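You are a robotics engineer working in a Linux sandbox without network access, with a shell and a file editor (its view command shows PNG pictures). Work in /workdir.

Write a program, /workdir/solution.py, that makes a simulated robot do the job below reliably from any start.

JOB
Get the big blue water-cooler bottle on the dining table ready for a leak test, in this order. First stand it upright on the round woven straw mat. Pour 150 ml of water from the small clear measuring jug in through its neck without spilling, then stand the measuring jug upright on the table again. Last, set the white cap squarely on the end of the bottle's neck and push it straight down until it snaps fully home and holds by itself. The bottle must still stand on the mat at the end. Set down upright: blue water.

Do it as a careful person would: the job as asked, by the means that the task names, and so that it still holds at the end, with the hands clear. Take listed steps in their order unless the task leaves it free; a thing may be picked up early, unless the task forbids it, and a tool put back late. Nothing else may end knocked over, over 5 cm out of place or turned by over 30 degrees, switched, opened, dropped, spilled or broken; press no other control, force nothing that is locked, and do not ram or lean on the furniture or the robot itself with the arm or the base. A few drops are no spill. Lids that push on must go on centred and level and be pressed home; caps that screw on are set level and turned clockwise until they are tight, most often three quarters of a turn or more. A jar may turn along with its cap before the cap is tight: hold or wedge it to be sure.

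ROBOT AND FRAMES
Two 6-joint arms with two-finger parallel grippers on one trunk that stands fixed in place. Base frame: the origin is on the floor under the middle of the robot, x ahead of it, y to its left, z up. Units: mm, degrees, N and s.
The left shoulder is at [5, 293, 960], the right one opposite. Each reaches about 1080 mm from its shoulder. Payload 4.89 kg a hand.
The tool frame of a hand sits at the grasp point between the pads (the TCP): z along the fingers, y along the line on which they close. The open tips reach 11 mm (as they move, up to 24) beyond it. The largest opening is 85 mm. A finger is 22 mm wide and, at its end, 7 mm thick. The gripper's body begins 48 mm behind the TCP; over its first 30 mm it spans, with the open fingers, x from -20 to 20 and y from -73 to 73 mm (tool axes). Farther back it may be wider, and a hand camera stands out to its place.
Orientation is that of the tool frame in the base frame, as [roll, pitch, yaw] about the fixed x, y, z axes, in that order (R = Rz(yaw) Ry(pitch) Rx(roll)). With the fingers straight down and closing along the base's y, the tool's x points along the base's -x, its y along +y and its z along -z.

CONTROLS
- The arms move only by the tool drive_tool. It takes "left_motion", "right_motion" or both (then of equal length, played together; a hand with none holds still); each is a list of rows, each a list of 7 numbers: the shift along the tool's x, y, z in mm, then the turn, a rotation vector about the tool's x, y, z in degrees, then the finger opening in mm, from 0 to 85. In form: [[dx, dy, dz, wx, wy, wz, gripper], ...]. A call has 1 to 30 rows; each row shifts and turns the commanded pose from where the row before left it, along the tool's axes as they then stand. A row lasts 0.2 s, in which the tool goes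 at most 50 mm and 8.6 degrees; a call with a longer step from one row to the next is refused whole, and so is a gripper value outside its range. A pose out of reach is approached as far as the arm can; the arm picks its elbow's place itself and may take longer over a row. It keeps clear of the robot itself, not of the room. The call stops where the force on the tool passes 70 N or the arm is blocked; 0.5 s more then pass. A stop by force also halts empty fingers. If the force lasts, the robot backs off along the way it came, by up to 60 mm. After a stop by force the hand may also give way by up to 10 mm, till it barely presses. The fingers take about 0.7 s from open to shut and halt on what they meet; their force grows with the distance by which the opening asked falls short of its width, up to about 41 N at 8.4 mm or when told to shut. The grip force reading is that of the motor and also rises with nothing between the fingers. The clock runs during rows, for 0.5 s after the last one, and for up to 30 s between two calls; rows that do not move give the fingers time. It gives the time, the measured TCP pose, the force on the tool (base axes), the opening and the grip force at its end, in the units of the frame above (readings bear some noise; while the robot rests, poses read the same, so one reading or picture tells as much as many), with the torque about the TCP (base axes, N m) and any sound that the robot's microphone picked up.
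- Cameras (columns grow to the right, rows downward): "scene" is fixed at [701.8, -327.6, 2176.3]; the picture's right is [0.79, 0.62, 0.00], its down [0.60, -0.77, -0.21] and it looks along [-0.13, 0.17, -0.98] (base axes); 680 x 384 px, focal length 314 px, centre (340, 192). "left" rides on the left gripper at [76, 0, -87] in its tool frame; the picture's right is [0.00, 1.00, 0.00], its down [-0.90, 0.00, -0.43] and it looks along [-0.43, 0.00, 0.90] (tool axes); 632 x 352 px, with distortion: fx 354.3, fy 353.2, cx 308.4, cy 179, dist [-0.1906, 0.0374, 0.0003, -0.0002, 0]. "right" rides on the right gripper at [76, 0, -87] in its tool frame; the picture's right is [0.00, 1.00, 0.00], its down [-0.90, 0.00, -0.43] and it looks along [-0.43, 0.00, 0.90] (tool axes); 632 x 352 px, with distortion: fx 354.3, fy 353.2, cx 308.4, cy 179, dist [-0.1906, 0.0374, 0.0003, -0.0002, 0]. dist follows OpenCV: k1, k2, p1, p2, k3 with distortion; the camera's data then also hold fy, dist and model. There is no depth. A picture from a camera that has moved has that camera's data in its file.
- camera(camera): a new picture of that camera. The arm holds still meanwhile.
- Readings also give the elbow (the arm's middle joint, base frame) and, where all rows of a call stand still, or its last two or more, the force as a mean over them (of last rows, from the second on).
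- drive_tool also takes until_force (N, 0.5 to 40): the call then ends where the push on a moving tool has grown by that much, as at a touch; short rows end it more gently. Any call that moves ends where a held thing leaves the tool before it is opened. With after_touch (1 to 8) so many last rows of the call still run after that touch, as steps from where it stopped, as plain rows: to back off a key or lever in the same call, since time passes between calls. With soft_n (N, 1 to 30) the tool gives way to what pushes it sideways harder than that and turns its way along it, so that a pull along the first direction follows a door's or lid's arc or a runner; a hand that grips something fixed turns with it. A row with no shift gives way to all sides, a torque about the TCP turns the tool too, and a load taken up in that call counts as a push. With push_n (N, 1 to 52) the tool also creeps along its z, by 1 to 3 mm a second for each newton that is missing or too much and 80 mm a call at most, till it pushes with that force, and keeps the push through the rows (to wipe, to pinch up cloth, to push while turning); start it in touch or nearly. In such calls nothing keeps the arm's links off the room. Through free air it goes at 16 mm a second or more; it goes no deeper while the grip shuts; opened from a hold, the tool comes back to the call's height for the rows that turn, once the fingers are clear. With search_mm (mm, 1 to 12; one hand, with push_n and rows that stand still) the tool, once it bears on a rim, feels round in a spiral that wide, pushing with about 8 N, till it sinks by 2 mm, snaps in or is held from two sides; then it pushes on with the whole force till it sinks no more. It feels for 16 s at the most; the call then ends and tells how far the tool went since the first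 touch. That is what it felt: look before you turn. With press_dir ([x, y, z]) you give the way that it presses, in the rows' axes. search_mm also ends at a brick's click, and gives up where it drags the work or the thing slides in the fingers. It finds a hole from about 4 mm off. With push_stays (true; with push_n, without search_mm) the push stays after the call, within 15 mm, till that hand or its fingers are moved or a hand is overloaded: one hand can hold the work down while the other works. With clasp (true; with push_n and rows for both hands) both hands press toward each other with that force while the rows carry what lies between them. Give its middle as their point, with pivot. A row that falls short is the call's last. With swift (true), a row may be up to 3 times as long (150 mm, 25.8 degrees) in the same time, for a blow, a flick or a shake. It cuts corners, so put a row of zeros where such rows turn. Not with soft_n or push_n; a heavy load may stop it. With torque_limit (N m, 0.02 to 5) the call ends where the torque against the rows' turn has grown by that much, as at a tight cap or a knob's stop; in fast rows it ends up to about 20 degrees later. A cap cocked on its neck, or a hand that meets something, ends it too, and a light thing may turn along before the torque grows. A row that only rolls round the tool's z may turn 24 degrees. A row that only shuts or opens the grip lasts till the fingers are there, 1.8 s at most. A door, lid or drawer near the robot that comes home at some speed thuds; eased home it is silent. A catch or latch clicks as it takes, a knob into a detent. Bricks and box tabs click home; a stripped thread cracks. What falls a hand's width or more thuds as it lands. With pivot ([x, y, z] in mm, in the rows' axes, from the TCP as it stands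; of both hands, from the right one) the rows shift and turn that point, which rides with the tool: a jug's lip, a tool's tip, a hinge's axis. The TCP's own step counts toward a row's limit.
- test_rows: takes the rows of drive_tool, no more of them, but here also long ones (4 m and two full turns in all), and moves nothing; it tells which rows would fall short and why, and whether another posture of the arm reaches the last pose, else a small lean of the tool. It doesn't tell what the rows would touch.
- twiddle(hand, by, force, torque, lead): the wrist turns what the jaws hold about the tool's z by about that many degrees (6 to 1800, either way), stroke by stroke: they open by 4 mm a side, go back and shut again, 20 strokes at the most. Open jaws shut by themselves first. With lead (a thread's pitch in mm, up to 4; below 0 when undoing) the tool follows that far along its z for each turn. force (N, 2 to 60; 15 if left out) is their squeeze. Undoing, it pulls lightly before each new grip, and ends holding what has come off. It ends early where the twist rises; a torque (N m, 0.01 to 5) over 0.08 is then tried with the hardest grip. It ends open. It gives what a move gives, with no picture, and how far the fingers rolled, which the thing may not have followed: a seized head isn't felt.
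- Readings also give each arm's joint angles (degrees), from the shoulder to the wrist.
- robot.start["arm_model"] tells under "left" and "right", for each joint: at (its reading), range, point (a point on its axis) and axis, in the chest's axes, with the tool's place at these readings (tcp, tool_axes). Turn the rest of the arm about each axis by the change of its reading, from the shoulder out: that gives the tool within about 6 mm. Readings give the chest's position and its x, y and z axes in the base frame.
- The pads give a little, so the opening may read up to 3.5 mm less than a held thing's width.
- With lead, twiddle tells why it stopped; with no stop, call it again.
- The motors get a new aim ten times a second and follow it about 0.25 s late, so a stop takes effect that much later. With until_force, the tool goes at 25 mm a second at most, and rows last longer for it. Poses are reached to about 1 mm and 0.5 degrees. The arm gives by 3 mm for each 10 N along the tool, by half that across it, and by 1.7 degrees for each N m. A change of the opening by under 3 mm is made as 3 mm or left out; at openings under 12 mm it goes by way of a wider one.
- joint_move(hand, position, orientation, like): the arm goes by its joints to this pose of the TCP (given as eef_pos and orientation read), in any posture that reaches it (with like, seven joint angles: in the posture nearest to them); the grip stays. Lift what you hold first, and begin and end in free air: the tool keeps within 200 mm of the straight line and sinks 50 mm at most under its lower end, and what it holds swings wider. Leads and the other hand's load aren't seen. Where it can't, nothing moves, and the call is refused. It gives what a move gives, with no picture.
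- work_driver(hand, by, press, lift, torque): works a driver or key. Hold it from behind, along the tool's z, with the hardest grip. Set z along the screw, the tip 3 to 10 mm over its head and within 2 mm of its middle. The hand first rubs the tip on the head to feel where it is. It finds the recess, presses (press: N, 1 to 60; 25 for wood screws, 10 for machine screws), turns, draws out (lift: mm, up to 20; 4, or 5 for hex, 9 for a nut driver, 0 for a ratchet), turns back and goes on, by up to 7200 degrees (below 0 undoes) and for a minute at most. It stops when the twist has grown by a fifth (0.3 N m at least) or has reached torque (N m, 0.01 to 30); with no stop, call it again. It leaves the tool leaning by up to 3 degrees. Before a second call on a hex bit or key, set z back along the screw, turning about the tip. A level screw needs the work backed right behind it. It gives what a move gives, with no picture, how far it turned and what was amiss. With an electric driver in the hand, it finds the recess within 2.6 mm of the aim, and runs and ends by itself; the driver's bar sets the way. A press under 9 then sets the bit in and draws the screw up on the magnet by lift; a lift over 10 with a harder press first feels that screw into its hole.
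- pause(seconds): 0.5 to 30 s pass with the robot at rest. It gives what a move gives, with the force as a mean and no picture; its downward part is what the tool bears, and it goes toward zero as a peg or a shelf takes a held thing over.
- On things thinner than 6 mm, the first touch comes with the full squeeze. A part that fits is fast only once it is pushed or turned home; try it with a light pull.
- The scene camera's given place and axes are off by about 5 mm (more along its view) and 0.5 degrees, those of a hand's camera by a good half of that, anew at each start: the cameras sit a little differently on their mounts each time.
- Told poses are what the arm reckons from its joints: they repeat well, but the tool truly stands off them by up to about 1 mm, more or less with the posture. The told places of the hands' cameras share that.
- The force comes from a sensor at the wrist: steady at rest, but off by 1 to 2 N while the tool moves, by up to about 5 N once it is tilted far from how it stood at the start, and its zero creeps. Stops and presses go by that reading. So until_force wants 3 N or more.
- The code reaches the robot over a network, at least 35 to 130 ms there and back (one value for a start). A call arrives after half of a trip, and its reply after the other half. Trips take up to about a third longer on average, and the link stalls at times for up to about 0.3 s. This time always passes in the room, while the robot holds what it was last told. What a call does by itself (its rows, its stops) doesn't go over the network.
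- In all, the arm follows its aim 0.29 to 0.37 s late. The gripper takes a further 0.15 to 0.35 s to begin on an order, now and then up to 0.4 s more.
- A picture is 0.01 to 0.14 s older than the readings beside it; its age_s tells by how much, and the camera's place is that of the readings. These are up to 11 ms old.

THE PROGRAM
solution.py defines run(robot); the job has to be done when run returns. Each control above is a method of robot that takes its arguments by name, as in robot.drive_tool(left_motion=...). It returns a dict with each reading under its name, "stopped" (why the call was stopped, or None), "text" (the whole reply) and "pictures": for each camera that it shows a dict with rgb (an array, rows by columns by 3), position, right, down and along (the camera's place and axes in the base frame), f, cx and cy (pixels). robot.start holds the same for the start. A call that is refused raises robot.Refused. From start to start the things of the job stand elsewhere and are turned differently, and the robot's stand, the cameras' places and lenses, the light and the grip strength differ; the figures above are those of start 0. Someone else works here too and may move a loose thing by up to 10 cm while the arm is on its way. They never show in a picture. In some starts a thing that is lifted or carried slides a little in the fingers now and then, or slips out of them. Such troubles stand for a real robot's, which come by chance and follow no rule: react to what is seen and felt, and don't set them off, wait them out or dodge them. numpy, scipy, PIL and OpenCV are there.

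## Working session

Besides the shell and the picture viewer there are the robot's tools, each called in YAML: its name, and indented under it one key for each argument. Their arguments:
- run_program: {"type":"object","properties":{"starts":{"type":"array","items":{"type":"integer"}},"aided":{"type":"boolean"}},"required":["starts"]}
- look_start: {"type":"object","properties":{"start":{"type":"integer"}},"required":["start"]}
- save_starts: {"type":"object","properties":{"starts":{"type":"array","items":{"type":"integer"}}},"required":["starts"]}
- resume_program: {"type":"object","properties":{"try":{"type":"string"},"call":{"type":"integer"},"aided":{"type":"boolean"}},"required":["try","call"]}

Start 0 reads:
t: 0.0
left_eef_pos: [360.7, 144.8, 1443.5]
left_orientation: [179.9, -0.1, 180.0]
left_ft_force: [0.0, 0.0, 0.0]
left_moment: [0.0, 0.0, 0.0]
left_width: 85.1
left_grip_force: 0.0
left_joint angles: [23.3, 4.8, 0.0, 34.8, 39.5, 90.0, 23.3]
left_elbow: [89.7, 399.9, 1383.9]
right_eef_pos: [352.3, -162.9, 1443.9]
right_orientation: [-180.0, 0.0, 180.0]
right_ft_force: [0.0, 0.0, 0.0]
right_moment: [0.0, 0.0, 0.0]
right_width: 85.1
right_grip_force: 0.1
right_joint angles: [21.2, 1.9, 0.0, 37.9, 39.9, 90.0, 21.2]
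right_elbow: [71.0, -407.9, 1385.0]
chest position: [-0.0, 0.0, 960.1]
chest axes: [[1.0, 0.0, 0.0], [0.0, 1.0, 0.0], [0.0, 0.0, 1.0]]
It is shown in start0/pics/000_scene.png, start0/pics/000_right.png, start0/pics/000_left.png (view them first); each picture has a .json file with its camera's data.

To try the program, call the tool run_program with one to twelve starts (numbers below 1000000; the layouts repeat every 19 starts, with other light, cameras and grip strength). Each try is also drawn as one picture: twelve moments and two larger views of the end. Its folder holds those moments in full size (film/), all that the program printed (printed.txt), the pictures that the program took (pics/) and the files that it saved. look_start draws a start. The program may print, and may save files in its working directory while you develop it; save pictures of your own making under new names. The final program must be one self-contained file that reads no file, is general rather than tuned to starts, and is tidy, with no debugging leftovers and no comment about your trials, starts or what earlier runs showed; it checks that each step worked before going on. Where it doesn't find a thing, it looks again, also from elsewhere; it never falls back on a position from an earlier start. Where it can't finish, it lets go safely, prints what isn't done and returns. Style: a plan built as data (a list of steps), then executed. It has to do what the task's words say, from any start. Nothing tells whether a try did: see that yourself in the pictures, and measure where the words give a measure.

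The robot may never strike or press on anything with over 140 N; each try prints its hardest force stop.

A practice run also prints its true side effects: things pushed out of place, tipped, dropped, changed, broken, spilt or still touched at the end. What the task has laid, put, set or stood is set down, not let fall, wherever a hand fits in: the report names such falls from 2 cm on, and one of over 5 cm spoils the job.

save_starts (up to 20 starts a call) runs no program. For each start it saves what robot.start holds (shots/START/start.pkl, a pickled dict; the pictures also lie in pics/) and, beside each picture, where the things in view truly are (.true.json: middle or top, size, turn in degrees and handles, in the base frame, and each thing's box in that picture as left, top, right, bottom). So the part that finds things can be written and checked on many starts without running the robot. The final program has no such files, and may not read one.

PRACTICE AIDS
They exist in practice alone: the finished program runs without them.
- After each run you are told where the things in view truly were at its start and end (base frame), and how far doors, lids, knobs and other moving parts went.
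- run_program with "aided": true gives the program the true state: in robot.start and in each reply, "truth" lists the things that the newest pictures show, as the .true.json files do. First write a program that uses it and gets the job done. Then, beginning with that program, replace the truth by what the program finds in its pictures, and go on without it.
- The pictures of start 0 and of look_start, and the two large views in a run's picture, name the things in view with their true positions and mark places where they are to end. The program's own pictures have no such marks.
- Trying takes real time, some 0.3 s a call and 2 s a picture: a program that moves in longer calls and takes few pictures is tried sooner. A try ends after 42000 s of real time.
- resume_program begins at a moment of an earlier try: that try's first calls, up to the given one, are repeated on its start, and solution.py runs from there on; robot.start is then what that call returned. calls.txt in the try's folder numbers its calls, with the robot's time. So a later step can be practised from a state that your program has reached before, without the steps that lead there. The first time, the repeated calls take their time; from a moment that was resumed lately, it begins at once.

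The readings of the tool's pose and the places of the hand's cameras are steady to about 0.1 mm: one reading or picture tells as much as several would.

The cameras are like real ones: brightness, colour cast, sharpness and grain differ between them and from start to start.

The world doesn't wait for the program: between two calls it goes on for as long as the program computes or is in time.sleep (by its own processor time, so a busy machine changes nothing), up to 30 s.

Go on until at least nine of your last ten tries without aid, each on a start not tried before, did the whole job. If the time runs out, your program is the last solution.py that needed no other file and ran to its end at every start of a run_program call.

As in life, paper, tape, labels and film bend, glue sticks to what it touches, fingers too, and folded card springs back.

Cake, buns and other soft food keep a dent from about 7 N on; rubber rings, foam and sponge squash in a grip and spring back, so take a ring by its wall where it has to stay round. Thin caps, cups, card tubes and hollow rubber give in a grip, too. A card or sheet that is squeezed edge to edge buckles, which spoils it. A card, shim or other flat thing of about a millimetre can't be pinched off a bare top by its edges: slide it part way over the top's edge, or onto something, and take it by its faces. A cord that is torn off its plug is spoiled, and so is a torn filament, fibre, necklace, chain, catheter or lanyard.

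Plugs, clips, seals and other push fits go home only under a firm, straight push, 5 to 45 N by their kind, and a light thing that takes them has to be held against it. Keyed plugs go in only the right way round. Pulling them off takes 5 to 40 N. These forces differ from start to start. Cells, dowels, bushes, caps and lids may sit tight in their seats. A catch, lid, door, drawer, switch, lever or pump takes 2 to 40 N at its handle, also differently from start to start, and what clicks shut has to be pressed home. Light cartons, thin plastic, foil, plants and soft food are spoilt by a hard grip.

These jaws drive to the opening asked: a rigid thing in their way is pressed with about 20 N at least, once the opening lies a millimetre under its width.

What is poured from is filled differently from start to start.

```bash
cd /workdir; ls -laR . | head -50; cat start0/pics/*.json; nproc; free -g; python3 -c "import cv2, scipy, numpy, sys; print(cv2.__version__, scipy.__version__, numpy.__version__, sys.version)"
```

```text
.:
total 16
drwxr-xr-x  4 agent agent 4096 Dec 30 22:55 .
drwxr-xr-x 22 root  root  4096 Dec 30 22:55 ..
drwxr-xr-x  2 agent agent 4096 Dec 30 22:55 pics
drwxr-xr-x  3 agent agent 4096 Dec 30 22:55 start0

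./pics:
total 8
drwxr-xr-x 2 agent agent 4096 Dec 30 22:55 .
drwxr-xr-x 4 agent agent 4096 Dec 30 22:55 ..

./start0:
total 12
drwxr-xr-x 3 agent agent 4096 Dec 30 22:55 .
drwxr-xr-x 4 agent agent 4096 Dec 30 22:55 ..
drwxr-xr-x 2 agent agent 4096 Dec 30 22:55 pics

./start0/pics:
total 1124
drwxr-xr-x 2 agent agent   4096 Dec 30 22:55 .
drwxr-xr-x 3 agent agent   4096 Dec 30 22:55 ..
-rw-r--r-- 1 agent agent    271 Jan  1  1970 000_left.json
-rw-r--r-- 1 agent agent 329291 Jan  1  1970 000_left.png
-rw-r--r-- 1 agent agent    273 Jan  1  1970 000_right.json
-rw-r--r-- 1 agent agent 329157 Jan  1  1970 000_right.png
-rw-r--r-- 1 agent agent    196 Jan  1  1970 000_scene.json
-rw-r--r-- 1 agent agent 465598 Jan  1  1970 000_scene.png
{"position": [285.5, 144.8, 1531.0], "right": [0.0011, 1.0, 0.0023], "down": [0.9034, -0.002, 0.4289], "along": [0.4289, 0.0016, -0.9034], "f": 354.3, "cx": 308.4, "cy": 179.0, "fy": 353.2, "dist": [-0.1906, 0.0374, 0.0003, -0.0002, 0], "model": "radial", "age_s": 0.047}{"position": [275.9, -162.3, 1530.2], "right": [0.0012, 1.0, 0.0014], "down": [0.9026, -0.0017, 0.4305], "along": [0.4305, 0.0008, -0.9026], "f": 354.3, "cx": 308.4, "cy": 179.0, "fy": 353.2, "dist": [-0.1906, 0.0374, 0.0003, -0.0002, 0], "model": "radial", "age_s": 0.025}{"position": [701.8, -327.6, 2176.3], "right": [0.7876, 0.6162, 0.0], "down": [0.6019, -0.7694, -0.2139], "along": [-0.1318, 0.1685, -0.9769], "f": 314.1, "cx": 340.0, "cy": 192.0, "age_s": 0.029}2
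               total        used        free      shared  buff/cache   available
Mem:               3           0           3           0           0           3
Swap:              0           0           0
4.12.0 1.16.1 2.3.5 3.13.15 (main, Aug  5 2026, 12:25:43) [GCC 15.3.0]
```

View /workdir/start0/pics/000_scene.png

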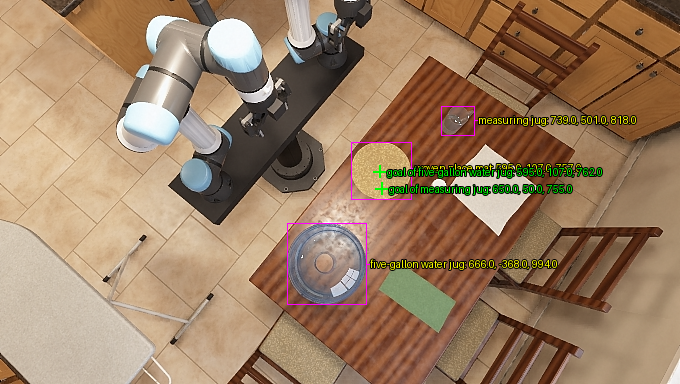

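View /workdir/start0/pics/000_right.png

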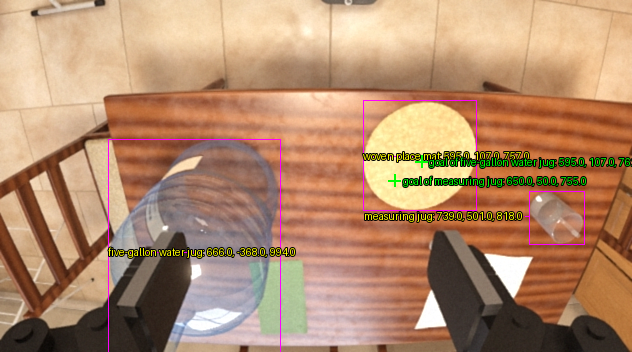

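View /workdir/start0/pics/000_left.png

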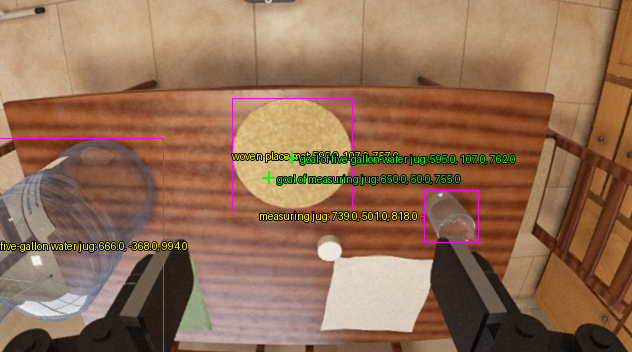

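save_starts:
  starts: [0,1,2,3,4,5,6,7,8,9,10,11,12,13,14,15,16,17,18]

```text
shots/0: start.pkl, pics/000_scene.true.json, pics/000_right.true.json, pics/000_left.true.json
shots/1: start.pkl, pics/000_scene.true.json, pics/000_right.true.json, pics/000_left.true.json
shots/2: start.pkl, pics/000_scene.true.json, pics/000_right.true.json, pics/000_left.true.json
shots/3: start.pkl, pics/000_scene.true.json, pics/000_right.true.json, pics/000_left.true.json
shots/4: start.pkl, pics/000_scene.true.json, pics/000_right.true.json, pics/000_left.true.json
shots/5: start.pkl, pics/000_scene.true.json, pics/000_right.true.json, pics/000_left.true.json
shots/6: start.pkl, pics/000_scene.true.json, pics/000_right.true.json, pics/000_left.true.json
shots/7: start.pkl, pics/000_scene.true.json, pics/000_right.true.json, pics/000_left.true.json
shots/8: start.pkl, pics/000_scene.true.json, pics/000_right.true.json, pics/000_left.true.json
shots/9: start.pkl, pics/000_scene.true.json, pics/000_right.true.json, pics/000_left.true.json
shots/10: start.pkl, pics/000_scene.true.json, pics/000_right.true.json, pics/000_left.true.json
shots/11: start.pkl, pics/000_scene.true.json, pics/000_right.true.json, pics/000_left.true.json
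shots/12: start.pkl, pics/000_scene.true.json, pics/000_right.true.json, pics/000_left.true.json
shots/13: start.pkl, pics/000_scene.true.json, pics/000_right.true.json, pics/000_left.true.json
shots/14: start.pkl, pics/000_scene.true.json, pics/000_right.true.json, pics/000_left.true.json
shots/15: start.pkl, pics/000_scene.true.json, pics/000_right.true.json, pics/000_left.true.json
shots/16: start.pkl, pics/000_scene.true.json, pics/000_right.true.json, pics/000_left.true.json
shots/17: start.pkl, pics/000_scene.true.json, pics/000_right.true.json, pics/000_left.true.json
shots/18: start.pkl, pics/000_scene.true.json, pics/000_right.true.json, pics/000_left.true.json
```

```bash
cd /workdir; ls -la . shots/0 shots/0/pics; for f in shots/0/pics/*.true.json; do echo $f; cat $f; echo; done; python3 -c "
import pickle
s=pickle.load(open('shots/0/start.pkl','rb'))
for k,v in s.items():
    if k=='pictures':
        for c,p in v.items(): print(c,{a:(b if a!='rgb' else b.shape) for a,b in p.items()})
    else: print(k,repr(v))
"
```

```text
.:
total 20
drwxr-xr-x  5 agent agent 4096 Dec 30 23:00 .
drwxr-xr-x 22 root  root  4096 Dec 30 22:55 ..
drwxr-xr-x  2 agent agent 4096 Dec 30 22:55 pics
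drwxr-xr-x 21 agent agent 4096 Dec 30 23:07 shots
drwxr-xr-x  3 agent agent 4096 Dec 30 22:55 start0

shots/0:
total 2088
drwxr-xr-x  3 agent agent    4096 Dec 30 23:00 .
drwxr-xr-x 21 agent agent    4096 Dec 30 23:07 ..
drwxr-xr-x  2 agent agent    4096 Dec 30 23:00 pics
-rw-r--r--  1 agent agent 2122941 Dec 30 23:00 start.pkl

shots/0/pics:
total 1152
drwxr-xr-x 2 agent agent   4096 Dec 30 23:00 .
drwxr-xr-x 3 agent agent   4096 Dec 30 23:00 ..
-rw-r--r-- 1 agent agent    271 Jan  1  1970 000_left.json
-rw-r--r-- 1 agent agent 341845 Jan  1  1970 000_left.png
-rw-r--r-- 1 agent agent    689 Jan  1  1970 000_left.true.json
-rw-r--r-- 1 agent agent    273 Jan  1  1970 000_right.json
-rw-r--r-- 1 agent agent 340804 Jan  1  1970 000_right.png
-rw-r--r-- 1 agent agent    690 Jan  1  1970 000_right.true.json
-rw-r--r-- 1 agent agent    196 Jan  1  1970 000_scene.json
-rw-r--r-- 1 agent agent 454961 Jan  1  1970 000_scene.png
-rw-r--r-- 1 agent agent    690 Jan  1  1970 000_scene.true.json
shots/0/pics/000_left.true.json
{"time_s": 0.0, "things": [{"name": "five-gallon water jug", "centre": [666.0, -368.0, 994.0], "size": [270.0, 257.0, 478.0], "yaw": -11.0, "tilt": 0, "foot_top_z": [755.0, 1233.0], "box": [-31, 138, 163, 356]}, {"name": "woven place mat", "centre": [595.0, 107.0, 757.0], "size": [280.0, 280.0, 4.0], "yaw": -166.0, "tilt": 0, "foot_top_z": [755.0, 759.0], "box": [232, 98, 352, 209]}, {"name": "measuring jug", "centre": [739.0, 501.0, 818.0], "size": [133.0, 86.0, 125.0], "yaw": 59.0, "tilt": 0, "foot_top_z": [755.0, 880.0], "handles": [[769.0, 552.0, 827.0]], "box": [424, 190, 478, 242]}, {"name": "dining table", "top": [650.0, 50.0, 755.0], "size": [1240.0, 380.0], "yaw": 90.0}]}
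shots/0/pics/000_right.true.json
{"time_s": 0.0, "things": [{"name": "five-gallon water jug", "centre": [666.0, -368.0, 994.0], "size": [270.0, 257.0, 478.0], "yaw": -11.0, "tilt": 0, "foot_top_z": [755.0, 1233.0], "box": [108, 139, 280, 363]}, {"name": "woven place mat", "centre": [595.0, 107.0, 757.0], "size": [280.0, 280.0, 4.0], "yaw": -166.0, "tilt": 0, "foot_top_z": [755.0, 759.0], "box": [363, 100, 476, 210]}, {"name": "measuring jug", "centre": [739.0, 501.0, 818.0], "size": [133.0, 86.0, 125.0], "yaw": 59.0, "tilt": 0, "foot_top_z": [755.0, 880.0], "handles": [[769.0, 552.0, 827.0]], "box": [529, 191, 584, 244]}, {"name": "dining table", "top": [650.0, 50.0, 755.0], "size": [1240.0, 380.0], "yaw": 90.0}]}
shots/0/pics/000_scene.true.json
{"time_s": 0.0, "things": [{"name": "five-gallon water jug", "centre": [666.0, -368.0, 994.0], "size": [270.0, 257.0, 478.0], "yaw": -11.0, "tilt": 0, "foot_top_z": [755.0, 1233.0], "box": [287, 223, 366, 304]}, {"name": "woven place mat", "centre": [595.0, 107.0, 757.0], "size": [280.0, 280.0, 4.0], "yaw": -166.0, "tilt": 0, "foot_top_z": [755.0, 759.0], "box": [351, 142, 411, 199]}, {"name": "measuring jug", "centre": [739.0, 501.0, 818.0], "size": [133.0, 86.0, 125.0], "yaw": 59.0, "tilt": 0, "foot_top_z": [755.0, 880.0], "handles": [[769.0, 552.0, 827.0]], "box": [441, 106, 474, 135]}, {"name": "dining table", "top": [650.0, 50.0, 755.0], "size": [1240.0, 380.0], "yaw": 90.0}]}
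stopped None
text 't: 0.0\nleft_eef_pos: [360.7, 144.8, 1443.5]\nleft_orientation: [179.9, -0.1, 180.0]\nleft_ft_force: [0.0, 0.0, 0.0]\nleft_moment: [0.0, 0.0, 0.0]\nleft_width: 85.1\nleft_grip_force: 0.0\nleft_joint angles: [23.3, 4.8, 0.0, 34.8, 39.5, 90.0, 23.3]\nleft_elbow: [89.7, 399.9, 1383.9]\nright_eef_pos: [352.3, -162.9, 1443.9]\nright_orientation: [-180.0, 0.0, 180.0]\nright_ft_force: [0.0, 0.0, 0.0]\nright_moment: [0.0, 0.0, 0.0]\nright_width: 85.1\nright_grip_force: 0.1\nright_joint angles: [21.2, 1.9, 0.0, 37.9, 39.9, 90.0, 21.2]\nright_elbow: [71.0, -407.9, 1385.0]\nchest position: [-0.0, 0.0, 960.1]\nchest axes: [[1.0, 0.0, 0.0], [0.0, 1.0, 0.0], [0.0, 0.0, 1.0]]'
t 0.0
left_eef_pos [360.7, 144.8, 1443.5]
left_orientation [179.9, -0.1, 180.0]
left_ft_force [0.0, 0.0, 0.0]
left_moment [0.0, 0.0, 0.0]
left_width 85.1
left_grip_force 0.0
left_joint angles [23.3, 4.8, 0.0, 34.8, 39.5, 90.0, 23.3]
left_elbow [89.7, 399.9, 1383.9]
right_eef_pos [352.3, -162.9, 1443.9]
right_orientation [-180.0, 0.0, 180.0]
right_ft_force [0.0, 0.0, 0.0]
right_moment [0.0, 0.0, 0.0]
right_width 85.1
right_grip_force 0.1
right_joint angles [21.2, 1.9, 0.0, 37.9, 39.9, 90.0, 21.2]
right_elbow [71.0, -407.9, 1385.0]
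chest position [-0.0, 0.0, 960.1]
chest axes [[1.0, 0.0, 0.0], [0.0, 1.0, 0.0], [0.0, 0.0, 1.0]]
scene {'position': array([ 701.8, -327.6, 2176.3]), 'right': array([0.7876, 0.6162, 0.    ]), 'down': array([ 0.6019, -0.7694, -0.2139]), 'along': array([-0.1318,  0.1685, -0.9769]), 'f': 314.1, 'cx': 340.0, 'cy': 192.0, 'age_s': 0.029, 'rgb': (384, 680, 3)}
right {'position': array([ 275.9, -162.3, 1530.2]), 'right': array([0.0012, 1.    , 0.0014]), 'down': array([ 0.9026, -0.0017,  0.4305]), 'along': array([ 4.305e-01,  8.000e-04, -9.026e-01]), 'f': 354.3, 'cx': 308.4, 'cy': 179.0, 'fy': 353.2, 'dist': array([-0.1906,  0.0374,  0.0003, -0.0002,  0.    ]), 'model': 'radial', 'age_s': 0.025, 'rgb': (352, 632, 3)}
left {'position': array([ 285.5,  144.8, 1531. ]), 'right': array([0.0011, 1.    , 0.0023]), 'down': array([ 0.9034, -0.002 ,  0.4289]), 'along': array([ 0.4289,  0.0016, -0.9034]), 'f': 354.3, 'cx': 308.4, 'cy': 179.0, 'fy': 353.2, 'dist': array([-0.1906,  0.0374,  0.0003, -0.0002,  0.    ]), 'model': 'radial', 'age_s': 0.047, 'rgb': (352, 632, 3)}
arm_model {'left': {'at': [23.3, 4.79, 0.0, 34.8, 39.51, 90.03, 23.3], 'range': [[-170.0, 170.0], [-95.0, 112.0], [0.0, 0.0], [2.0, 164.0], [-66.0, 273.0], [-170.0, 170.0], [-175.0, 175.0]], 'point': [[60.0, 420.0, 0.0], [5.4, 293.3, 0.0], [5.4, 293.3, 0.0], [89.8, 399.5, 423.5], [319.2, 300.7, 725.6], [269.0, 184.1, 725.6], [360.8, 144.7, 625.5]], 'axis': [[0.0, 0.0, -1.0], [0.3955, 0.9185, 0.0], [0.0, 0.0, 0.0], [0.3955, 0.9185, 0.0], [-0.3955, -0.9185, 0.0], [0.9185, -0.3955, -0.0013], [0.001, -0.0011, 1.0]], 'slides': [False, False, False, False, False, False, False], 'tcp': [360.6, 144.8, 483.4], 'tool_axes': [[-1.0, -0.0001, 0.001], [-0.0001, 1.0, 0.0011], [-0.001, 0.0011, -1.0]]}, 'right': {'at': [21.2, 1.91, 0.0,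 37.93, 39.88, 90.0, 21.2], 'range': [[-170.0, 170.0], [-95.0, 112.0], [0.0, 0.0], [2.0, 164.0], [-66.0, 273.0], [-170.0, 170.0], [-175.0, 175.0]], 'point': [[60.0, -420.0, 0.0], [10.1, -291.3, 0.0], [10.1, -291.3, 0.0], [70.7, -408.3, 424.8], [304.8, -317.5, 725.8], [258.9, -199.1, 725.8], [352.2, -162.9, 625.8]], 'axis': [[0.0, 0.0, 1.0], [-0.3616, 0.9323, 0.0], [0.0, 0.0, 0.0], [-0.3616, 0.9323, 0.0], [0.3616, -0.9323, 0.0], [-0.9323, -0.3616, -0.0007], [0.0006, 0.0002, -1.0]], 'slides': [False, False, False, False, False, False, False], 'tcp': [352.3, -162.9, 483.8], 'tool_axes': [[-1.0, 0.0, -0.0006], [0.0, 1.0, 0.0002], [0.0006, 0.0002, -1.0]]}}
```

```bash
cd /workdir; python3 -c "
import pickle,json,glob
for i in range(19):
    s=pickle.load(open(f'shots/{i}/start.pkl','rb'))
    th={}
    for c in ['scene','left','right']:
        for t in json.load(open(f'shots/{i}/pics/000_{c}.true.json'))['things']:
            th[t['name']]=t
    print(i, 'L',s['left_eef_pos'],'R',s['right_eef_pos'],'chest',s['chest position'],'cam',s['pictures']['scene']['position'],s['pictures']['scene']['f'],s['pictures']['left']['f'])
    for n,t in th.items():
        print('    ',n,{k:v for k,v in t.items() if k not in('name','box')})
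"
python3 -c "
from PIL import Image
for g,ids in enumerate([range(0,6),range(6,12),range(12,19)]):
    ids=list(ids)
    W=Image.new('RGB',(680+632*2,384*len(ids)))
    for r,i in enumerate(ids):
        W.paste(Image.open(f'/workdir/shots/{i}/pics/000_scene.png'),(0,384*r))
        W.paste(Image.open(f'/workdir/shots/{i}/pics/000_right.png'),(680,384*r))
        W.paste(Image.open(f'/workdir/shots/{i}/pics/000_left.png'),(680+632,384*r))
    W.save(f'/tmp/m{g}.jpg',quality=90)
"
```

```text
0 L [360.7, 144.8, 1443.5] R [352.3, -162.9, 1443.9] chest [-0.0, 0.0, 960.1] cam [ 701.8 -327.6 2176.3] 314.1 354.3
     five-gallon water jug {'centre': [666.0, -368.0, 994.0], 'size': [270.0, 257.0, 478.0], 'yaw': -11.0, 'tilt': 0, 'foot_top_z': [755.0, 1233.0]}
     woven place mat {'centre': [595.0, 107.0, 757.0], 'size': [280.0, 280.0, 4.0], 'yaw': -166.0, 'tilt': 0, 'foot_top_z': [755.0, 759.0]}
     measuring jug {'centre': [739.0, 501.0, 818.0], 'size': [133.0, 86.0, 125.0], 'yaw': 59.0, 'tilt': 0, 'foot_top_z': [755.0, 880.0], 'handles': [[769.0, 552.0, 827.0]]}
     dining table {'top': [650.0, 50.0, 755.0], 'size': [1240.0, 380.0], 'yaw': 90.0}
1 L [381.5, 70.4, 1443.8] R [313.3, -228.8, 1443.3] chest [0.1, 0.1, 960.1] cam [ 544.2 -376.1 2154.9] 366.4 354.3
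     five-gallon water jug {'centre': [624.0, -378.0, 994.0], 'size': [270.0, 257.0, 478.0], 'yaw': -91.0, 'tilt': 0, 'foot_top_z': [755.0, 1233.0]}
     woven place mat {'centre': [543.0, 124.0, 757.0], 'size': [280.0, 280.0, 4.0], 'yaw': 121.0, 'tilt': 0, 'foot_top_z': [755.0, 759.0]}
     measuring jug {'centre': [713.0, 481.0, 818.0], 'size': [133.0, 86.0, 125.0], 'yaw': 114.0, 'tilt': 0, 'foot_top_z': [755.0, 880.0], 'handles': [[689.0, 534.0, 827.0]]}
     dining table {'top': [650.0, 0.0, 755.0], 'size': [1240.0, 380.0], 'yaw': 90.0}
2 L [360.5, 142.9, 1443.8] R [351.7, -163.8, 1469.4] chest [-0.1, 0.0, 959.9] cam [ 550.3 -215.4 2108.5] 379.6 354.3
     five-gallon water jug {'centre': [555.0, -233.0, 994.0], 'size': [270.0, 257.0, 478.0], 'yaw': 92.0, 'tilt': 0, 'foot_top_z': [755.0, 1233.0]}
     woven place mat {'centre': [541.0, 72.0, 757.0], 'size': [280.0, 280.0, 4.0], 'yaw': -36.0, 'tilt': 0, 'foot_top_z': [755.0, 759.0]}
     measuring jug {'centre': [522.0, 363.0, 818.0], 'size': [133.0, 86.0, 125.0], 'yaw': 49.0, 'tilt': 0, 'foot_top_z': [755.0, 880.0], 'handles': [[561.0, 407.0, 827.0]]}
     dining table {'top': [650.0, 100.0, 755.0], 'size': [1240.0, 380.0], 'yaw': 90.0}
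3 L [346.7, 173.4, 1444.0] R [367.0, -124.8, 1443.6] chest [0.1, 0.1, 959.9] cam [ 723.  -266.  2093.5] 334.6 354.3
     five-gallon water jug {'centre': [664.0, -179.0, 994.0], 'size': [270.0, 257.0, 478.0], 'yaw': -104.0, 'tilt': 0, 'foot_top_z': [755.0, 1233.0]}
     woven place mat {'centre': [641.0, 235.0, 757.0], 'size': [280.0, 280.0, 4.0], 'yaw': 76.0, 'tilt': 0, 'foot_top_z': [755.0, 759.0]}
     measuring jug {'centre': [535.0, 507.0, 818.0], 'size': [133.0, 86.0, 125.0], 'yaw': -118.0, 'tilt': 0, 'foot_top_z': [755.0, 880.0], 'handles': [[508.0, 455.0, 827.0]]}
     dining table {'top': [650.0, 50.0, 755.0], 'size': [1240.0, 380.0], 'yaw': 90.0}
4 L [346.4, 175.3, 1444.3] R [364.8, -132.3, 1443.5] chest [-0.1, -0.0, 960.1] cam [ 487.7 -244.7 2091.3] 465.1 354.3
     five-gallon water jug {'centre': [544.0, -150.0, 994.0], 'size': [270.0, 257.0, 478.0], 'yaw': 172.0, 'tilt': 0, 'foot_top_z': [755.0, 1233.0]}
     woven place mat {'centre': [575.0, 194.0, 757.0], 'size': [280.0, 280.0, 4.0], 'yaw': -23.0, 'tilt': 0, 'foot_top_z': [755.0, 759.0]}
     measuring jug {'centre': [487.0, 459.0, 818.0], 'size': [133.0, 86.0, 125.0], 'yaw': -137.0, 'tilt': 0, 'foot_top_z': [755.0, 880.0], 'handles': [[444.0, 420.0, 827.0]]}
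     dining table {'top': [650.0, 50.0, 755.0], 'size': [1240.0, 380.0], 'yaw': 90.0}
5 L [368.2, 120.3, 1464.3] R [368.6, -121.1, 1444.0] chest [0.1, 0.3, 960.1] cam [ 578.2 -246.7 2094.7] 433.7 354.3
     five-gallon water jug {'centre': [657.0, -197.0, 994.0], 'size': [270.0, 257.0, 478.0], 'yaw': -18.0, 'tilt': 0, 'foot_top_z': [755.0, 1233.0]}
     woven place mat {'centre': [559.0, 181.0, 757.0], 'size': [280.0, 280.0, 4.0], 'yaw': -142.0, 'tilt': 0, 'foot_top_z': [755.0, 759.0]}
     measuring jug {'centre': [735.0, 410.0, 818.0], 'size': [133.0, 86.0, 125.0], 'yaw': -5.0, 'tilt': 0, 'foot_top_z': [755.0, 880.0], 'handles': [[794.0, 404.0, 827.0]]}
     dining table {'top': [650.0, 50.0, 755.0], 'size': [1240.0, 380.0], 'yaw': 90.0}
6 L [361.1, 142.0, 1443.6] R [335.6, -194.3, 1443.6] chest [-0.1, -0.0, 959.8] cam [ 572.3 -383.  2100.7] 392.6 354.3
     five-gallon water jug {'centre': [568.0, -312.0, 994.0], 'size': [270.0, 257.0, 478.0], 'yaw': 95.0, 'tilt': 0, 'foot_top_z': [755.0, 1233.0]}
     woven place mat {'centre': [766.0, 38.0, 757.0], 'size': [280.0, 280.0, 4.0], 'yaw': -27.0, 'tilt': 0, 'foot_top_z': [755.0, 759.0]}
     measuring jug {'centre': [535.0, 363.0, 818.0], 'size': [133.0, 86.0, 125.0], 'yaw': 128.0, 'tilt': 0, 'foot_top_z': [755.0, 880.0], 'handles': [[498.0, 409.0, 827.0]]}
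     dining table {'top': [650.0, 100.0, 755.0], 'size': [1240.0, 380.0], 'yaw': 90.0}
7 L [368.4, 123.7, 1443.6] R [332.2, -200.6, 1443.6] chest [-0.1, -0.0, 959.9] cam [ 706.3 -148.7 2201. ] 369.1 354.3
     five-gallon water jug {'centre': [736.0, -382.0, 994.0], 'size': [270.0, 257.0, 478.0], 'yaw': -92.0, 'tilt': 0, 'foot_top_z': [755.0, 1233.0]}
     woven place mat {'centre': [552.0, 26.0, 757.0], 'size': [280.0, 280.0, 4.0], 'yaw': 155.0, 'tilt': 0, 'foot_top_z': [755.0, 759.0]}
     measuring jug {'centre': [499.0, 394.0, 818.0], 'size': [133.0, 86.0, 125.0], 'yaw': -127.0, 'tilt': 0, 'foot_top_z': [755.0, 880.0], 'handles': [[463.0, 348.0, 827.0]]}
     dining table {'top': [650.0, 50.0, 755.0], 'size': [1240.0, 380.0], 'yaw': 90.0}
8 L [356.4, 153.7, 1443.9] R [358.0, -149.1, 1443.3] chest [-0.1, 0.0, 960.0] cam [ 669.2 -289.6 2183.6] 330.7 354.3
     five-gallon water jug {'centre': [701.0, -328.0, 994.0], 'size': [270.0, 257.0, 478.0], 'yaw': 4.0, 'tilt': 0, 'foot_top_z': [755.0, 1233.0]}
     woven place mat {'centre': [572.0, 167.0, 757.0], 'size': [280.0, 280.0, 4.0], 'yaw': 36.0, 'tilt': 0, 'foot_top_z': [755.0, 759.0]}
     measuring jug {'centre': [474.0, 538.0, 818.0], 'size': [133.0, 86.0, 125.0], 'yaw': 99.0, 'tilt': 0, 'foot_top_z': [755.0, 880.0], 'handles': [[465.0, 596.0, 827.0]]}
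     dining table {'top': [650.0, 0.0, 755.0], 'size': [1240.0, 380.0], 'yaw': 90.0}
9 L [369.4, 119.2, 1443.6] R [350.1, -167.1, 1443.9] chest [0.2, -0.1, 960.1] cam [ 608.8 -297.8 2154.3] 334.6 354.3
     five-gallon water jug {'centre': [640.0, -276.0, 994.0], 'size': [270.0, 257.0, 478.0], 'yaw': 51.0, 'tilt': 0, 'foot_top_z': [755.0, 1233.0]}
     woven place mat {'centre': [566.0, 123.0, 757.0], 'size': [280.0, 280.0, 4.0], 'yaw': 10.0, 'tilt': 0, 'foot_top_z': [755.0, 759.0]}
     measuring jug {'centre': [577.0, 513.0, 818.0], 'size': [133.0, 86.0, 125.0], 'yaw': -82.0, 'tilt': 0, 'foot_top_z': [755.0, 880.0], 'handles': [[585.0, 455.0, 827.0]]}
     dining table {'top': [650.0, 100.0, 755.0], 'size': [1240.0, 380.0], 'yaw': 90.0}
10 L [364.8, 132.8, 1443.9] R [337.4, -191.8, 1444.0] chest [0.1, -0.0, 960.0] cam [ 616.9 -220.8 2210.3] 306.6 354.3
     five-gallon water jug {'centre': [668.0, -297.0, 994.0], 'size': [270.0, 257.0, 478.0], 'yaw': 64.0, 'tilt': 0, 'foot_top_z': [755.0, 1233.0]}
     woven place mat {'centre': [541.0, 53.0, 757.0], 'size': [280.0, 280.0, 4.0], 'yaw': -106.0, 'tilt': 0, 'foot_top_z': [755.0, 759.0]}
     measuring jug {'centre': [812.0, 549.0, 818.0], 'size': [133.0, 86.0, 125.0], 'yaw': -22.0, 'tilt': 0, 'foot_top_z': [755.0, 880.0], 'handles': [[866.0, 528.0, 827.0]]}
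     dining table {'top': [650.0, 50.0, 755.0], 'size': [1240.0, 380.0], 'yaw': 90.0}
11 L [371.4, 111.3, 1443.0] R [338.0, -190.9, 1443.9] chest [-0.1, 0.1, 960.0] cam [ 557.7 -431.6 2117.7] 406.8 354.3
     five-gallon water jug {'centre': [617.0, -366.0, 994.0], 'size': [270.0, 257.0, 478.0], 'yaw': 98.0, 'tilt': 0, 'foot_top_z': [755.0, 1233.0]}
     woven place mat {'centre': [624.0, 80.0, 757.0], 'size': [280.0, 280.0, 4.0], 'yaw': 115.0, 'tilt': 0, 'foot_top_z': [755.0, 759.0]}
     measuring jug {'centre': [547.0, 374.0, 818.0], 'size': [133.0, 86.0, 125.0], 'yaw': 144.0, 'tilt': 0, 'foot_top_z': [755.0, 880.0], 'handles': [[500.0, 408.0, 827.0]]}
     dining table {'top': [700.0, 50.0, 755.0], 'size': [1240.0, 380.0], 'yaw': 90.0}
12 L [363.0, 136.7, 1444.3] R [319.9, -219.4, 1464.7] chest [0.1, 0.1, 960.0] cam [ 714.7 -321.5 2174.8] 308.8 354.3
     five-gallon water jug {'centre': [721.0, -367.0, 994.0], 'size': [270.0, 257.0, 478.0], 'yaw': 85.0, 'tilt': 0, 'foot_top_z': [755.0, 1233.0]}
     woven place mat {'centre': [551.0, 124.0, 757.0], 'size': [280.0, 280.0, 4.0], 'yaw': 102.0, 'tilt': 0, 'foot_top_z': [755.0, 759.0]}
     measuring jug {'centre': [756.0, 503.0, 818.0], 'size': [133.0, 86.0, 125.0], 'yaw': 133.0, 'tilt': 0, 'foot_top_z': [755.0, 880.0], 'handles': [[716.0, 546.0, 827.0]]}
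     dining table {'top': [650.0, 50.0, 755.0], 'size': [1240.0, 380.0], 'yaw': 90.0}
13 L [356.0, 154.2, 1466.7] R [363.6, -135.5, 1443.6] chest [-0.1, 0.1, 960.0] cam [ 636.7 -134.6 2146. ] 319.4 354.3
     five-gallon water jug {'centre': [678.0, -230.0, 994.0], 'size': [270.0, 257.0, 478.0], 'yaw': -154.0, 'tilt': 0, 'foot_top_z': [755.0, 1233.0]}
     woven place mat {'centre': [542.0, 144.0, 757.0], 'size': [280.0, 280.0, 4.0], 'yaw': -24.0, 'tilt': 0, 'foot_top_z': [755.0, 759.0]}
     measuring jug {'centre': [774.0, 431.0, 818.0], 'size': [133.0, 86.0, 125.0], 'yaw': -167.0, 'tilt': 0, 'foot_top_z': [755.0, 880.0], 'handles': [[717.0, 418.0, 827.0]]}
     dining table {'top': [650.0, 50.0, 755.0], 'size': [1240.0, 380.0], 'yaw': 90.0}
14 L [357.2, 151.9, 1444.0] R [357.0, -153.3, 1444.0] chest [0.0, -0.0, 960.0] cam [ 508.1 -213.3 2173.8] 383.9 354.3
     five-gallon water jug {'centre': [581.0, -278.0, 994.0], 'size': [270.0, 257.0, 478.0], 'yaw': 119.0, 'tilt': 0, 'foot_top_z': [755.0, 1233.0]}
     woven place mat {'centre': [553.0, 145.0, 757.0], 'size': [280.0, 280.0, 4.0], 'yaw': 112.0, 'tilt': 0, 'foot_top_z': [755.0, 759.0]}
     measuring jug {'centre': [788.0, 480.0, 818.0], 'size': [133.0, 86.0, 125.0], 'yaw': 166.0, 'tilt': 0, 'foot_top_z': [755.0, 880.0], 'handles': [[731.0, 494.0, 827.0]]}
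     dining table {'top': [650.0, 50.0, 755.0], 'size': [1240.0, 380.0], 'yaw': 90.0}
15 L [373.7, 103.6, 1444.4] R [342.3, -182.1, 1444.4] chest [0.1, 0.0, 960.0] cam [ 565.7 -288.1 2209. ] 340.3 354.3
     five-gallon water jug {'centre': [611.0, -397.0, 994.0], 'size': [270.0, 257.0, 478.0], 'yaw': 31.0, 'tilt': 0, 'foot_top_z': [755.0, 1233.0]}
     woven place mat {'centre': [581.0, 94.0, 757.0], 'size': [280.0, 280.0, 4.0], 'yaw': 147.0, 'tilt': 0, 'foot_top_z': [755.0, 759.0]}
     measuring jug {'centre': [763.0, 458.0, 818.0], 'size': [133.0, 86.0, 125.0], 'yaw': 5.0, 'tilt': 0, 'foot_top_z': [755.0, 880.0], 'handles': [[822.0, 463.0, 827.0]]}
     dining table {'top': [650.0, 0.0, 755.0], 'size': [1240.0, 380.0], 'yaw': 90.0}
16 L [344.2, 179.4, 1443.9] R [367.0, -124.3, 1444.4] chest [0.1, 0.0, 959.9] cam [ 681.4  -96.7 2173.7] 326.8 354.3
     five-gallon water jug {'centre': [658.0, -212.0, 994.0], 'size': [270.0, 257.0, 478.0], 'yaw': 131.0, 'tilt': 0, 'foot_top_z': [755.0, 1233.0]}
     woven place mat {'centre': [589.0, 256.0, 757.0], 'size': [280.0, 280.0, 4.0], 'yaw': -115.0, 'tilt': 0, 'foot_top_z': [755.0, 759.0]}
     measuring jug {'centre': [853.0, 455.0, 818.0], 'size': [133.0, 86.0, 125.0], 'yaw': 39.0, 'tilt': 0, 'foot_top_z': [755.0, 880.0], 'handles': [[898.0, 491.0, 827.0]]}
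     dining table {'top': [700.0, 50.0, 755.0], 'size': [1240.0, 380.0], 'yaw': 90.0}
17 L [362.1, 139.7, 1444.1] R [361.9, -141.1, 1444.1] chest [-0.0, 0.2, 960.1] cam [ 622.7 -224.9 2129.3] 340.9 354.3
     five-gallon water jug {'centre': [598.0, -221.0, 994.0], 'size': [270.0, 257.0, 478.0], 'yaw': -41.0, 'tilt': 0, 'foot_top_z': [755.0, 1233.0]}
     woven place mat {'centre': [544.0, 194.0, 757.0], 'size': [280.0, 280.0, 4.0], 'yaw': 154.0, 'tilt': 0, 'foot_top_z': [755.0, 759.0]}
     measuring jug {'centre': [593.0, 479.0, 818.0], 'size': [133.0, 86.0, 125.0], 'yaw': -14.0, 'tilt': 0, 'foot_top_z': [755.0, 880.0], 'handles': [[650.0, 465.0, 827.0]]}
     dining table {'top': [650.0, 50.0, 755.0], 'size': [1240.0, 380.0], 'yaw': 90.0}
18 L [336.2, 194.5, 1442.9] R [366.1, -128.1, 1443.3] chest [-0.0, -0.1, 960.1] cam [ 676.9  -93.1 2116.3] 365.2 354.3
     five-gallon water jug {'centre': [640.0, -108.0, 994.0], 'size': [270.0, 257.0, 478.0], 'yaw': 9.0, 'tilt': 0, 'foot_top_z': [755.0, 1233.0]}
     woven place mat {'centre': [596.0, 287.0, 757.0], 'size': [280.0, 280.0, 4.0], 'yaw': 13.0, 'tilt': 0, 'foot_top_z': [755.0, 759.0]}
     measuring jug {'centre': [568.0, 529.0, 818.0], 'size': [133.0, 86.0, 125.0], 'yaw': -34.0, 'tilt': 0, 'foot_top_z': [755.0, 880.0], 'handles': [[616.0, 497.0, 827.0]]}
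     dining table {'top': [700.0, 50.0, 755.0], 'size': [1240.0, 380.0], 'yaw': 90.0}
```

View /tmp/m0.jpg

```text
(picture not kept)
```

```bash
cd /workdir; python3 -c "
from PIL import Image
ids=list(range(6,19))
W=Image.new('RGB',(680*3,384*5))
for r,i in enumerate(ids):
    W.paste(Image.open(f'/workdir/shots/{i}/pics/000_scene.png'),(680*(r%3),384*(r//3)))
W.save(f'/tmp/m1.jpg',quality=88)
im=Image.open('shots/4/pics/000_scene.png').crop((300,0,640,340)).resize((1020,1020),Image.LANCZOS); im.save('/tmp/z.png')
"
```

```text
(no output)
```

View /tmp/m1.jpg

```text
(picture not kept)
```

```bash
mkdir -p /workdir/dev; cd /workdir; cat > dev/base.py <<'EOF'
import math, pickle
import numpy as np
import cv2
from scipy.spatial.transform import Rotation as Rot

UP = np.array([0., 0., 1.])
def unit(v):
    v = np.asarray(v, float); return v / np.linalg.norm(v)
def pose(p, R):
    T = np.eye(4); T[:3, :3] = R; T[:3, 3] = p; return T
def heading(deg):
    return np.array([math.cos(math.radians(deg)), math.sin(math.radians(deg)), 0.])
def aim(yaw, down):
    """tool z toward heading yaw, pitched down; camera on the upper side."""
    h = heading(yaw); d = math.radians(down)
    z = h * math.cos(d) - UP * math.sin(d)
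    x = h * math.sin(d) + UP * math.cos(d)
    return np.column_stack([x, np.cross(z, x), z])
CAM_P = np.array([76., 0, -87]); CAM_A = unit([-0.43, 0, 0.90])
def look_pose(target, yaw, cam_down, dist):
    R = aim(yaw, cam_down - 25.5)
    c = np.asarray(target, float) - R @ CAM_A * dist
    return pose(c - R @ CAM_P, R)

class Rig:
    def __init__(s, robot):
        s.r = robot; s.last = robot.start; s.grip = {h: (85. if robot.start[h+'_grip_force']<3 else 0.) for h in ('left','right')}; s.log = []
    def T(s, h):
        return pose(s.last[h + '_eef_pos'], Rot.from_euler('xyz', s.last[h + '_orientation'], degrees=True).as_matrix())
    def rows(s, A, B, g, mm=40, deg=7):
        d = B[:3, 3] - A[:3, 3]; w = Rot.from_matrix(A[:3, :3].T @ B[:3, :3]).as_rotvec()
        n = max(1, math.ceil(max(np.linalg.norm(d) / mm, np.degrees(np.linalg.norm(w)) / deg)))
        out = []; R = A[:3, :3]
        for i in range(n):
            out.append([*(R.T @ d / n), *np.degrees(w / n), g]); R = R @ Rot.from_rotvec(w / n).as_matrix()
        return [[float(x) for x in r] for r in out]
    def drive(s, h, rows, **kw):
        for i in range(0, len(rows), 30):
            s.last = s.r.drive_tool(**{h + '_motion': rows[i:i + 30]}, **kw)
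            if s.last['stopped']:
                print('stopped', s.last['stopped']); break
        return s.last
    def go(s, h, B, g=None, mm=40, deg=7, **kw):
        if g is not None: s.grip[h] = g
        s.drive(h, s.rows(s.T(h), B, s.grip[h], mm, deg), **kw)
        E = s.T(h)
        print(h, 'at', s.last[h+'_eef_pos'], 'err', np.round(E[:3, 3] - B[:3, 3], 1), round(np.degrees(Rot.from_matrix(E[:3, :3].T @ B[:3, :3]).magnitude()), 2), 'q', s.last[h + '_joint angles'], 'F', s.last[h+'_ft_force'], 'w', s.last[h+'_width'], 't', s.last['t'])
        return s.last
    def shift(s, h, d, **kw):
        B = s.T(h); B[:3, 3] += d; return s.go(h, B, **kw)
    def jaws(s, h, g):
        s.grip[h] = g; s.drive(h, [[0, 0, 0, 0, 0, 0, g]])
        print('jaws', s.last[h+'_width'], s.last[h+'_grip_force'])
    def shot(s, cam, name):
        r = s.r.camera(camera=cam); p = r['pictures'][cam]
        pickle.dump(r, open(name + '.pkl', 'wb'))
        return p
def truth(r, name):
    return [t for t in r['truth'] if name in t['name']][0]
EOF
cat > dev/e1.py <<'EOF'
def run(robot):
    g = Rig(robot)
    print(robot.start['truth'])
    tr = robot.start['truth']
    if isinstance(tr, dict): tr = tr['things']
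    jug = [t for t in tr if 'measuring' in t['name']][0]
    bot = [t for t in tr if 'gallon' in t['name']][0]
    J = np.array(jug['centre']); B = np.array(bot['centre']); B[2] = 1233
    r = g.go('right', look_pose(B, 180, 100, 260))
    print(r.keys(), r['pictures'].keys()); print(r['text'])
    r = robot.camera(camera='right'); print(r.keys(), r['pictures'].keys()); print(r['text'])
    g.shot('right', 'neck_top')
    g.go('right', look_pose(B, 120, 90, 260))
    g.go('right', look_pose(B, 60, 60, 260))
    g.shot('right', 'neck_60')
    g.go('right', look_pose(B - [0,0,30], 60, 20, 260))
    g.shot('right', 'neck_20')
    g.go('left', look_pose(J+[0,0,60], 180, 100, 280))
    g.shot('left', 'jug_top')
    g.go('left', look_pose(J+[0,0,0], 239, 60, 280))
    g.shot('left', 'jug_back60')
    g.go('left', look_pose(J+[0,0,0], 239, 35, 280))
    g.shot('left', 'jug_back35')
    g.go('left', look_pose(J+[0,0,0], 239, 70, 300))
    g.go('left', look_pose(J+[0,0,0], 329, 70, 300))
    g.go('left', look_pose(J+[0,0,0], 329, 35, 260))
    g.shot('left', 'jug_side35')
    g.go('left', look_pose(J+[0,0,10], 329, 20, 260))
    g.shot('left', 'jug_side20')
    g.shift('left', [0,0,200])
    C = np.array([850, 200, 775])
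    g.go('left', look_pose(C, 300, 90, 250))
    g.shot('left', 'cap_top')
    g.go('left', look_pose(C, 320, 45, 220))
    g.shot('left', 'cap_45')
EOF
cat dev/base.py dev/e1.py > solution.py
```

```text
(no output)
```

run_program:
  starts: [0]
  aided: true

```text
start 0: the program ran to its end; ended at 32 s after 25 calls; force stops 0; side effects: none; picture: runs/002_start0/film.png
truly, at the start (base frame, mm): five-gallon water jug middle [666.0, -368.0, 994.0], turned -11.0 degrees; woven place mat middle [595.0, 107.0, 757.0], turned -166.0 degrees; measuring jug middle [739.0, 501.0, 818.0], turned 59.0 degrees; dining table top [650.0, 50.0, 755.0], turned 90.0 degrees
truly, at the end (base frame, mm): five-gallon water jug middle [666.0, -368.0, 994.0], turned -11.0 degrees; woven place mat middle [595.0, 107.0, 757.0], turned -166.0 degrees; measuring jug middle [739.0, 501.0, 818.0], turned 59.0 degrees; dining table top [650.0, 50.0, 755.0], turned 90.0 degrees; water jug cap middle [850.0, 200.0, 771.0], turned 90.0 degrees; white napkin middle [1048.0, 350.0, 756.0], its own corners [[1191.0, 180.0, 757.0], [1216.0, 482.0, 756.0], [913.0, 512.0, 758.0], [893.0, 214.0, 755.0]], 100% lying open
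 398.9, 1384.1]
right_eef_pos: [536.8, -282.1, 1408.8]
right_orientation: [-179.9, -8.7, -179.9]
right_ft_force: [-0.3, -0.1, -0.6]
right_moment: [0.03, -0.05, 0.0]
right_width: 85.1
right_grip_force: 0.1
right_joint angles: [0.5, 29.5, 0.0, 2.4, 23.1, 90.1, 0.4]
right_elbow: [269.0, -410.9, 1330.0]
right hand out of reach, approached as far as the arm can: row 6 (row 6: joint 3 at its end (1 is at the shoulder); short by 8.0 mm and 0.0 degrees)
right joints allow a turn about the tool's z of: [170.0, -170.0]
chest position: [-0.1, 0.0, 960.1]
chest axes: [[1.0, 0.0, 0.0002], [0.0, 1.0, -0.0001], [-0.0002, 0.0001, 1.0]]
dict_keys(['stopped', 'text', 'taken', 'truth', 'pictures']) dict_keys(['right'])
taken
right at [539.4, -285.5, 1406.5] err [-142.1  109.3   24.7] 60.31 q [-0.2, 29.1, 0.0, 3.5, 23.6, 89.6, 1.5] F [-0.4, 0.1, -0.5] w 85.1 t 3.1
right at [616.2, -456.1, 1345.9] err [ 0.8 -0.5 -0.4] 0.36 q [-40.1, 2.2, 0.0, 69.5, 56.8, 35.6, 72.3] F [-1.8, -1.2, -0.2] w 85.1 t 7.3
right at [591.0, -498.2, 1225.5] err [0.2 0.  0.7] 0.52 q [-50.5, 16.5, 0.0, 83.4, -4.9, 20.9, -14.3] F [-2.7, -1.8, -1.7] w 85.1 t 9.3
left at [739.8, 500.9, 1049.3] err [-0.4 -0.1 -0.3] 0.1 q [-16.5, 35.7, 0.0, 53.8, 74.7, 94.3, -16.0] F [-0.6, 0.0, 0.3] w 85.1 t 13.4
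left at [770.1, 554.3, 992.7] err [-26.2 -42.   44. ] 30.93 q [-24.6, 68.7, 0.0, 2.0, 33.6, 80.7, 3.7] F [-2.0, -1.4, 1.0] w 85.1 t 15.5
left at [769.6, 554.1, 991.8] err [-49.7 -80.6 102.4] 48.19 q [-24.7, 69.3, 0.0, 1.2, 32.9, 80.4, 4.0] F [-1.1, -1.5, 0.5] w 85.1 t 16.4
left at [770.3, 557.4, 989.9] err [-16.9 -23.9   5.1] 23.36 q [-25.3, 68.1, 0.0, 3.9, 34.3, 79.2, 6.1] F [-1.7, -1.7, 1.0] w 85.1 t 17.4
left at [658.4, 549.4, 984.8] err [-0.3  0.2  0. ] 0.46 q [-41.5, 11.7, 0.0, 118.3, 147.2, 46.9, 114.7] F [0.1, -2.1, -0.4] w 85.1 t 21.4
left at [619.2, 573.0, 878.4] err [-0.1  0.1  0.4] 0.43 q [-55.2, 42.6, 0.0, 130.4, 193.7, 10.4, 110.8] F [-2.0, -5.2, 0.0] w 85.1 t 23.4
left at [614.7, 575.5, 861.4] err [ 4.6 -3.  11.6] 6.91 q [-56.4, 59.8, 0.0, 119.1, 237.8, 2.8, 148.9] F [-2.9, -5.7, 0.2] w 85.1 t 24.6
left at [614.1, 576.0, 1061.7] err [-0.6  0.5  0.3] 0.4 q [-56.5, 30.1, 0.0, 124.0, 219.2, 2.4, 155.2] F [-3.0, -5.1, 0.4] w 85.1 t 26.6
left at [834.6, 228.3, 912.7] err [ 0.1  1.5 -1.1] 0.27 q [-2.6, 39.5, 0.0, 77.4, 129.1, 67.6, 119.9] F [-0.9, -1.0, 0.4] w 85.1 t 29.8
left at [774.5, 263.7, 829.7] err [ 0.2  0.2 -0.3] 0.26 q [-13.3, 56.0, 0.0, 106.3, 222.0, 41.2, 156.0] F [-2.2, -4.3, 0.1] w 85.1 t 32.2
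```

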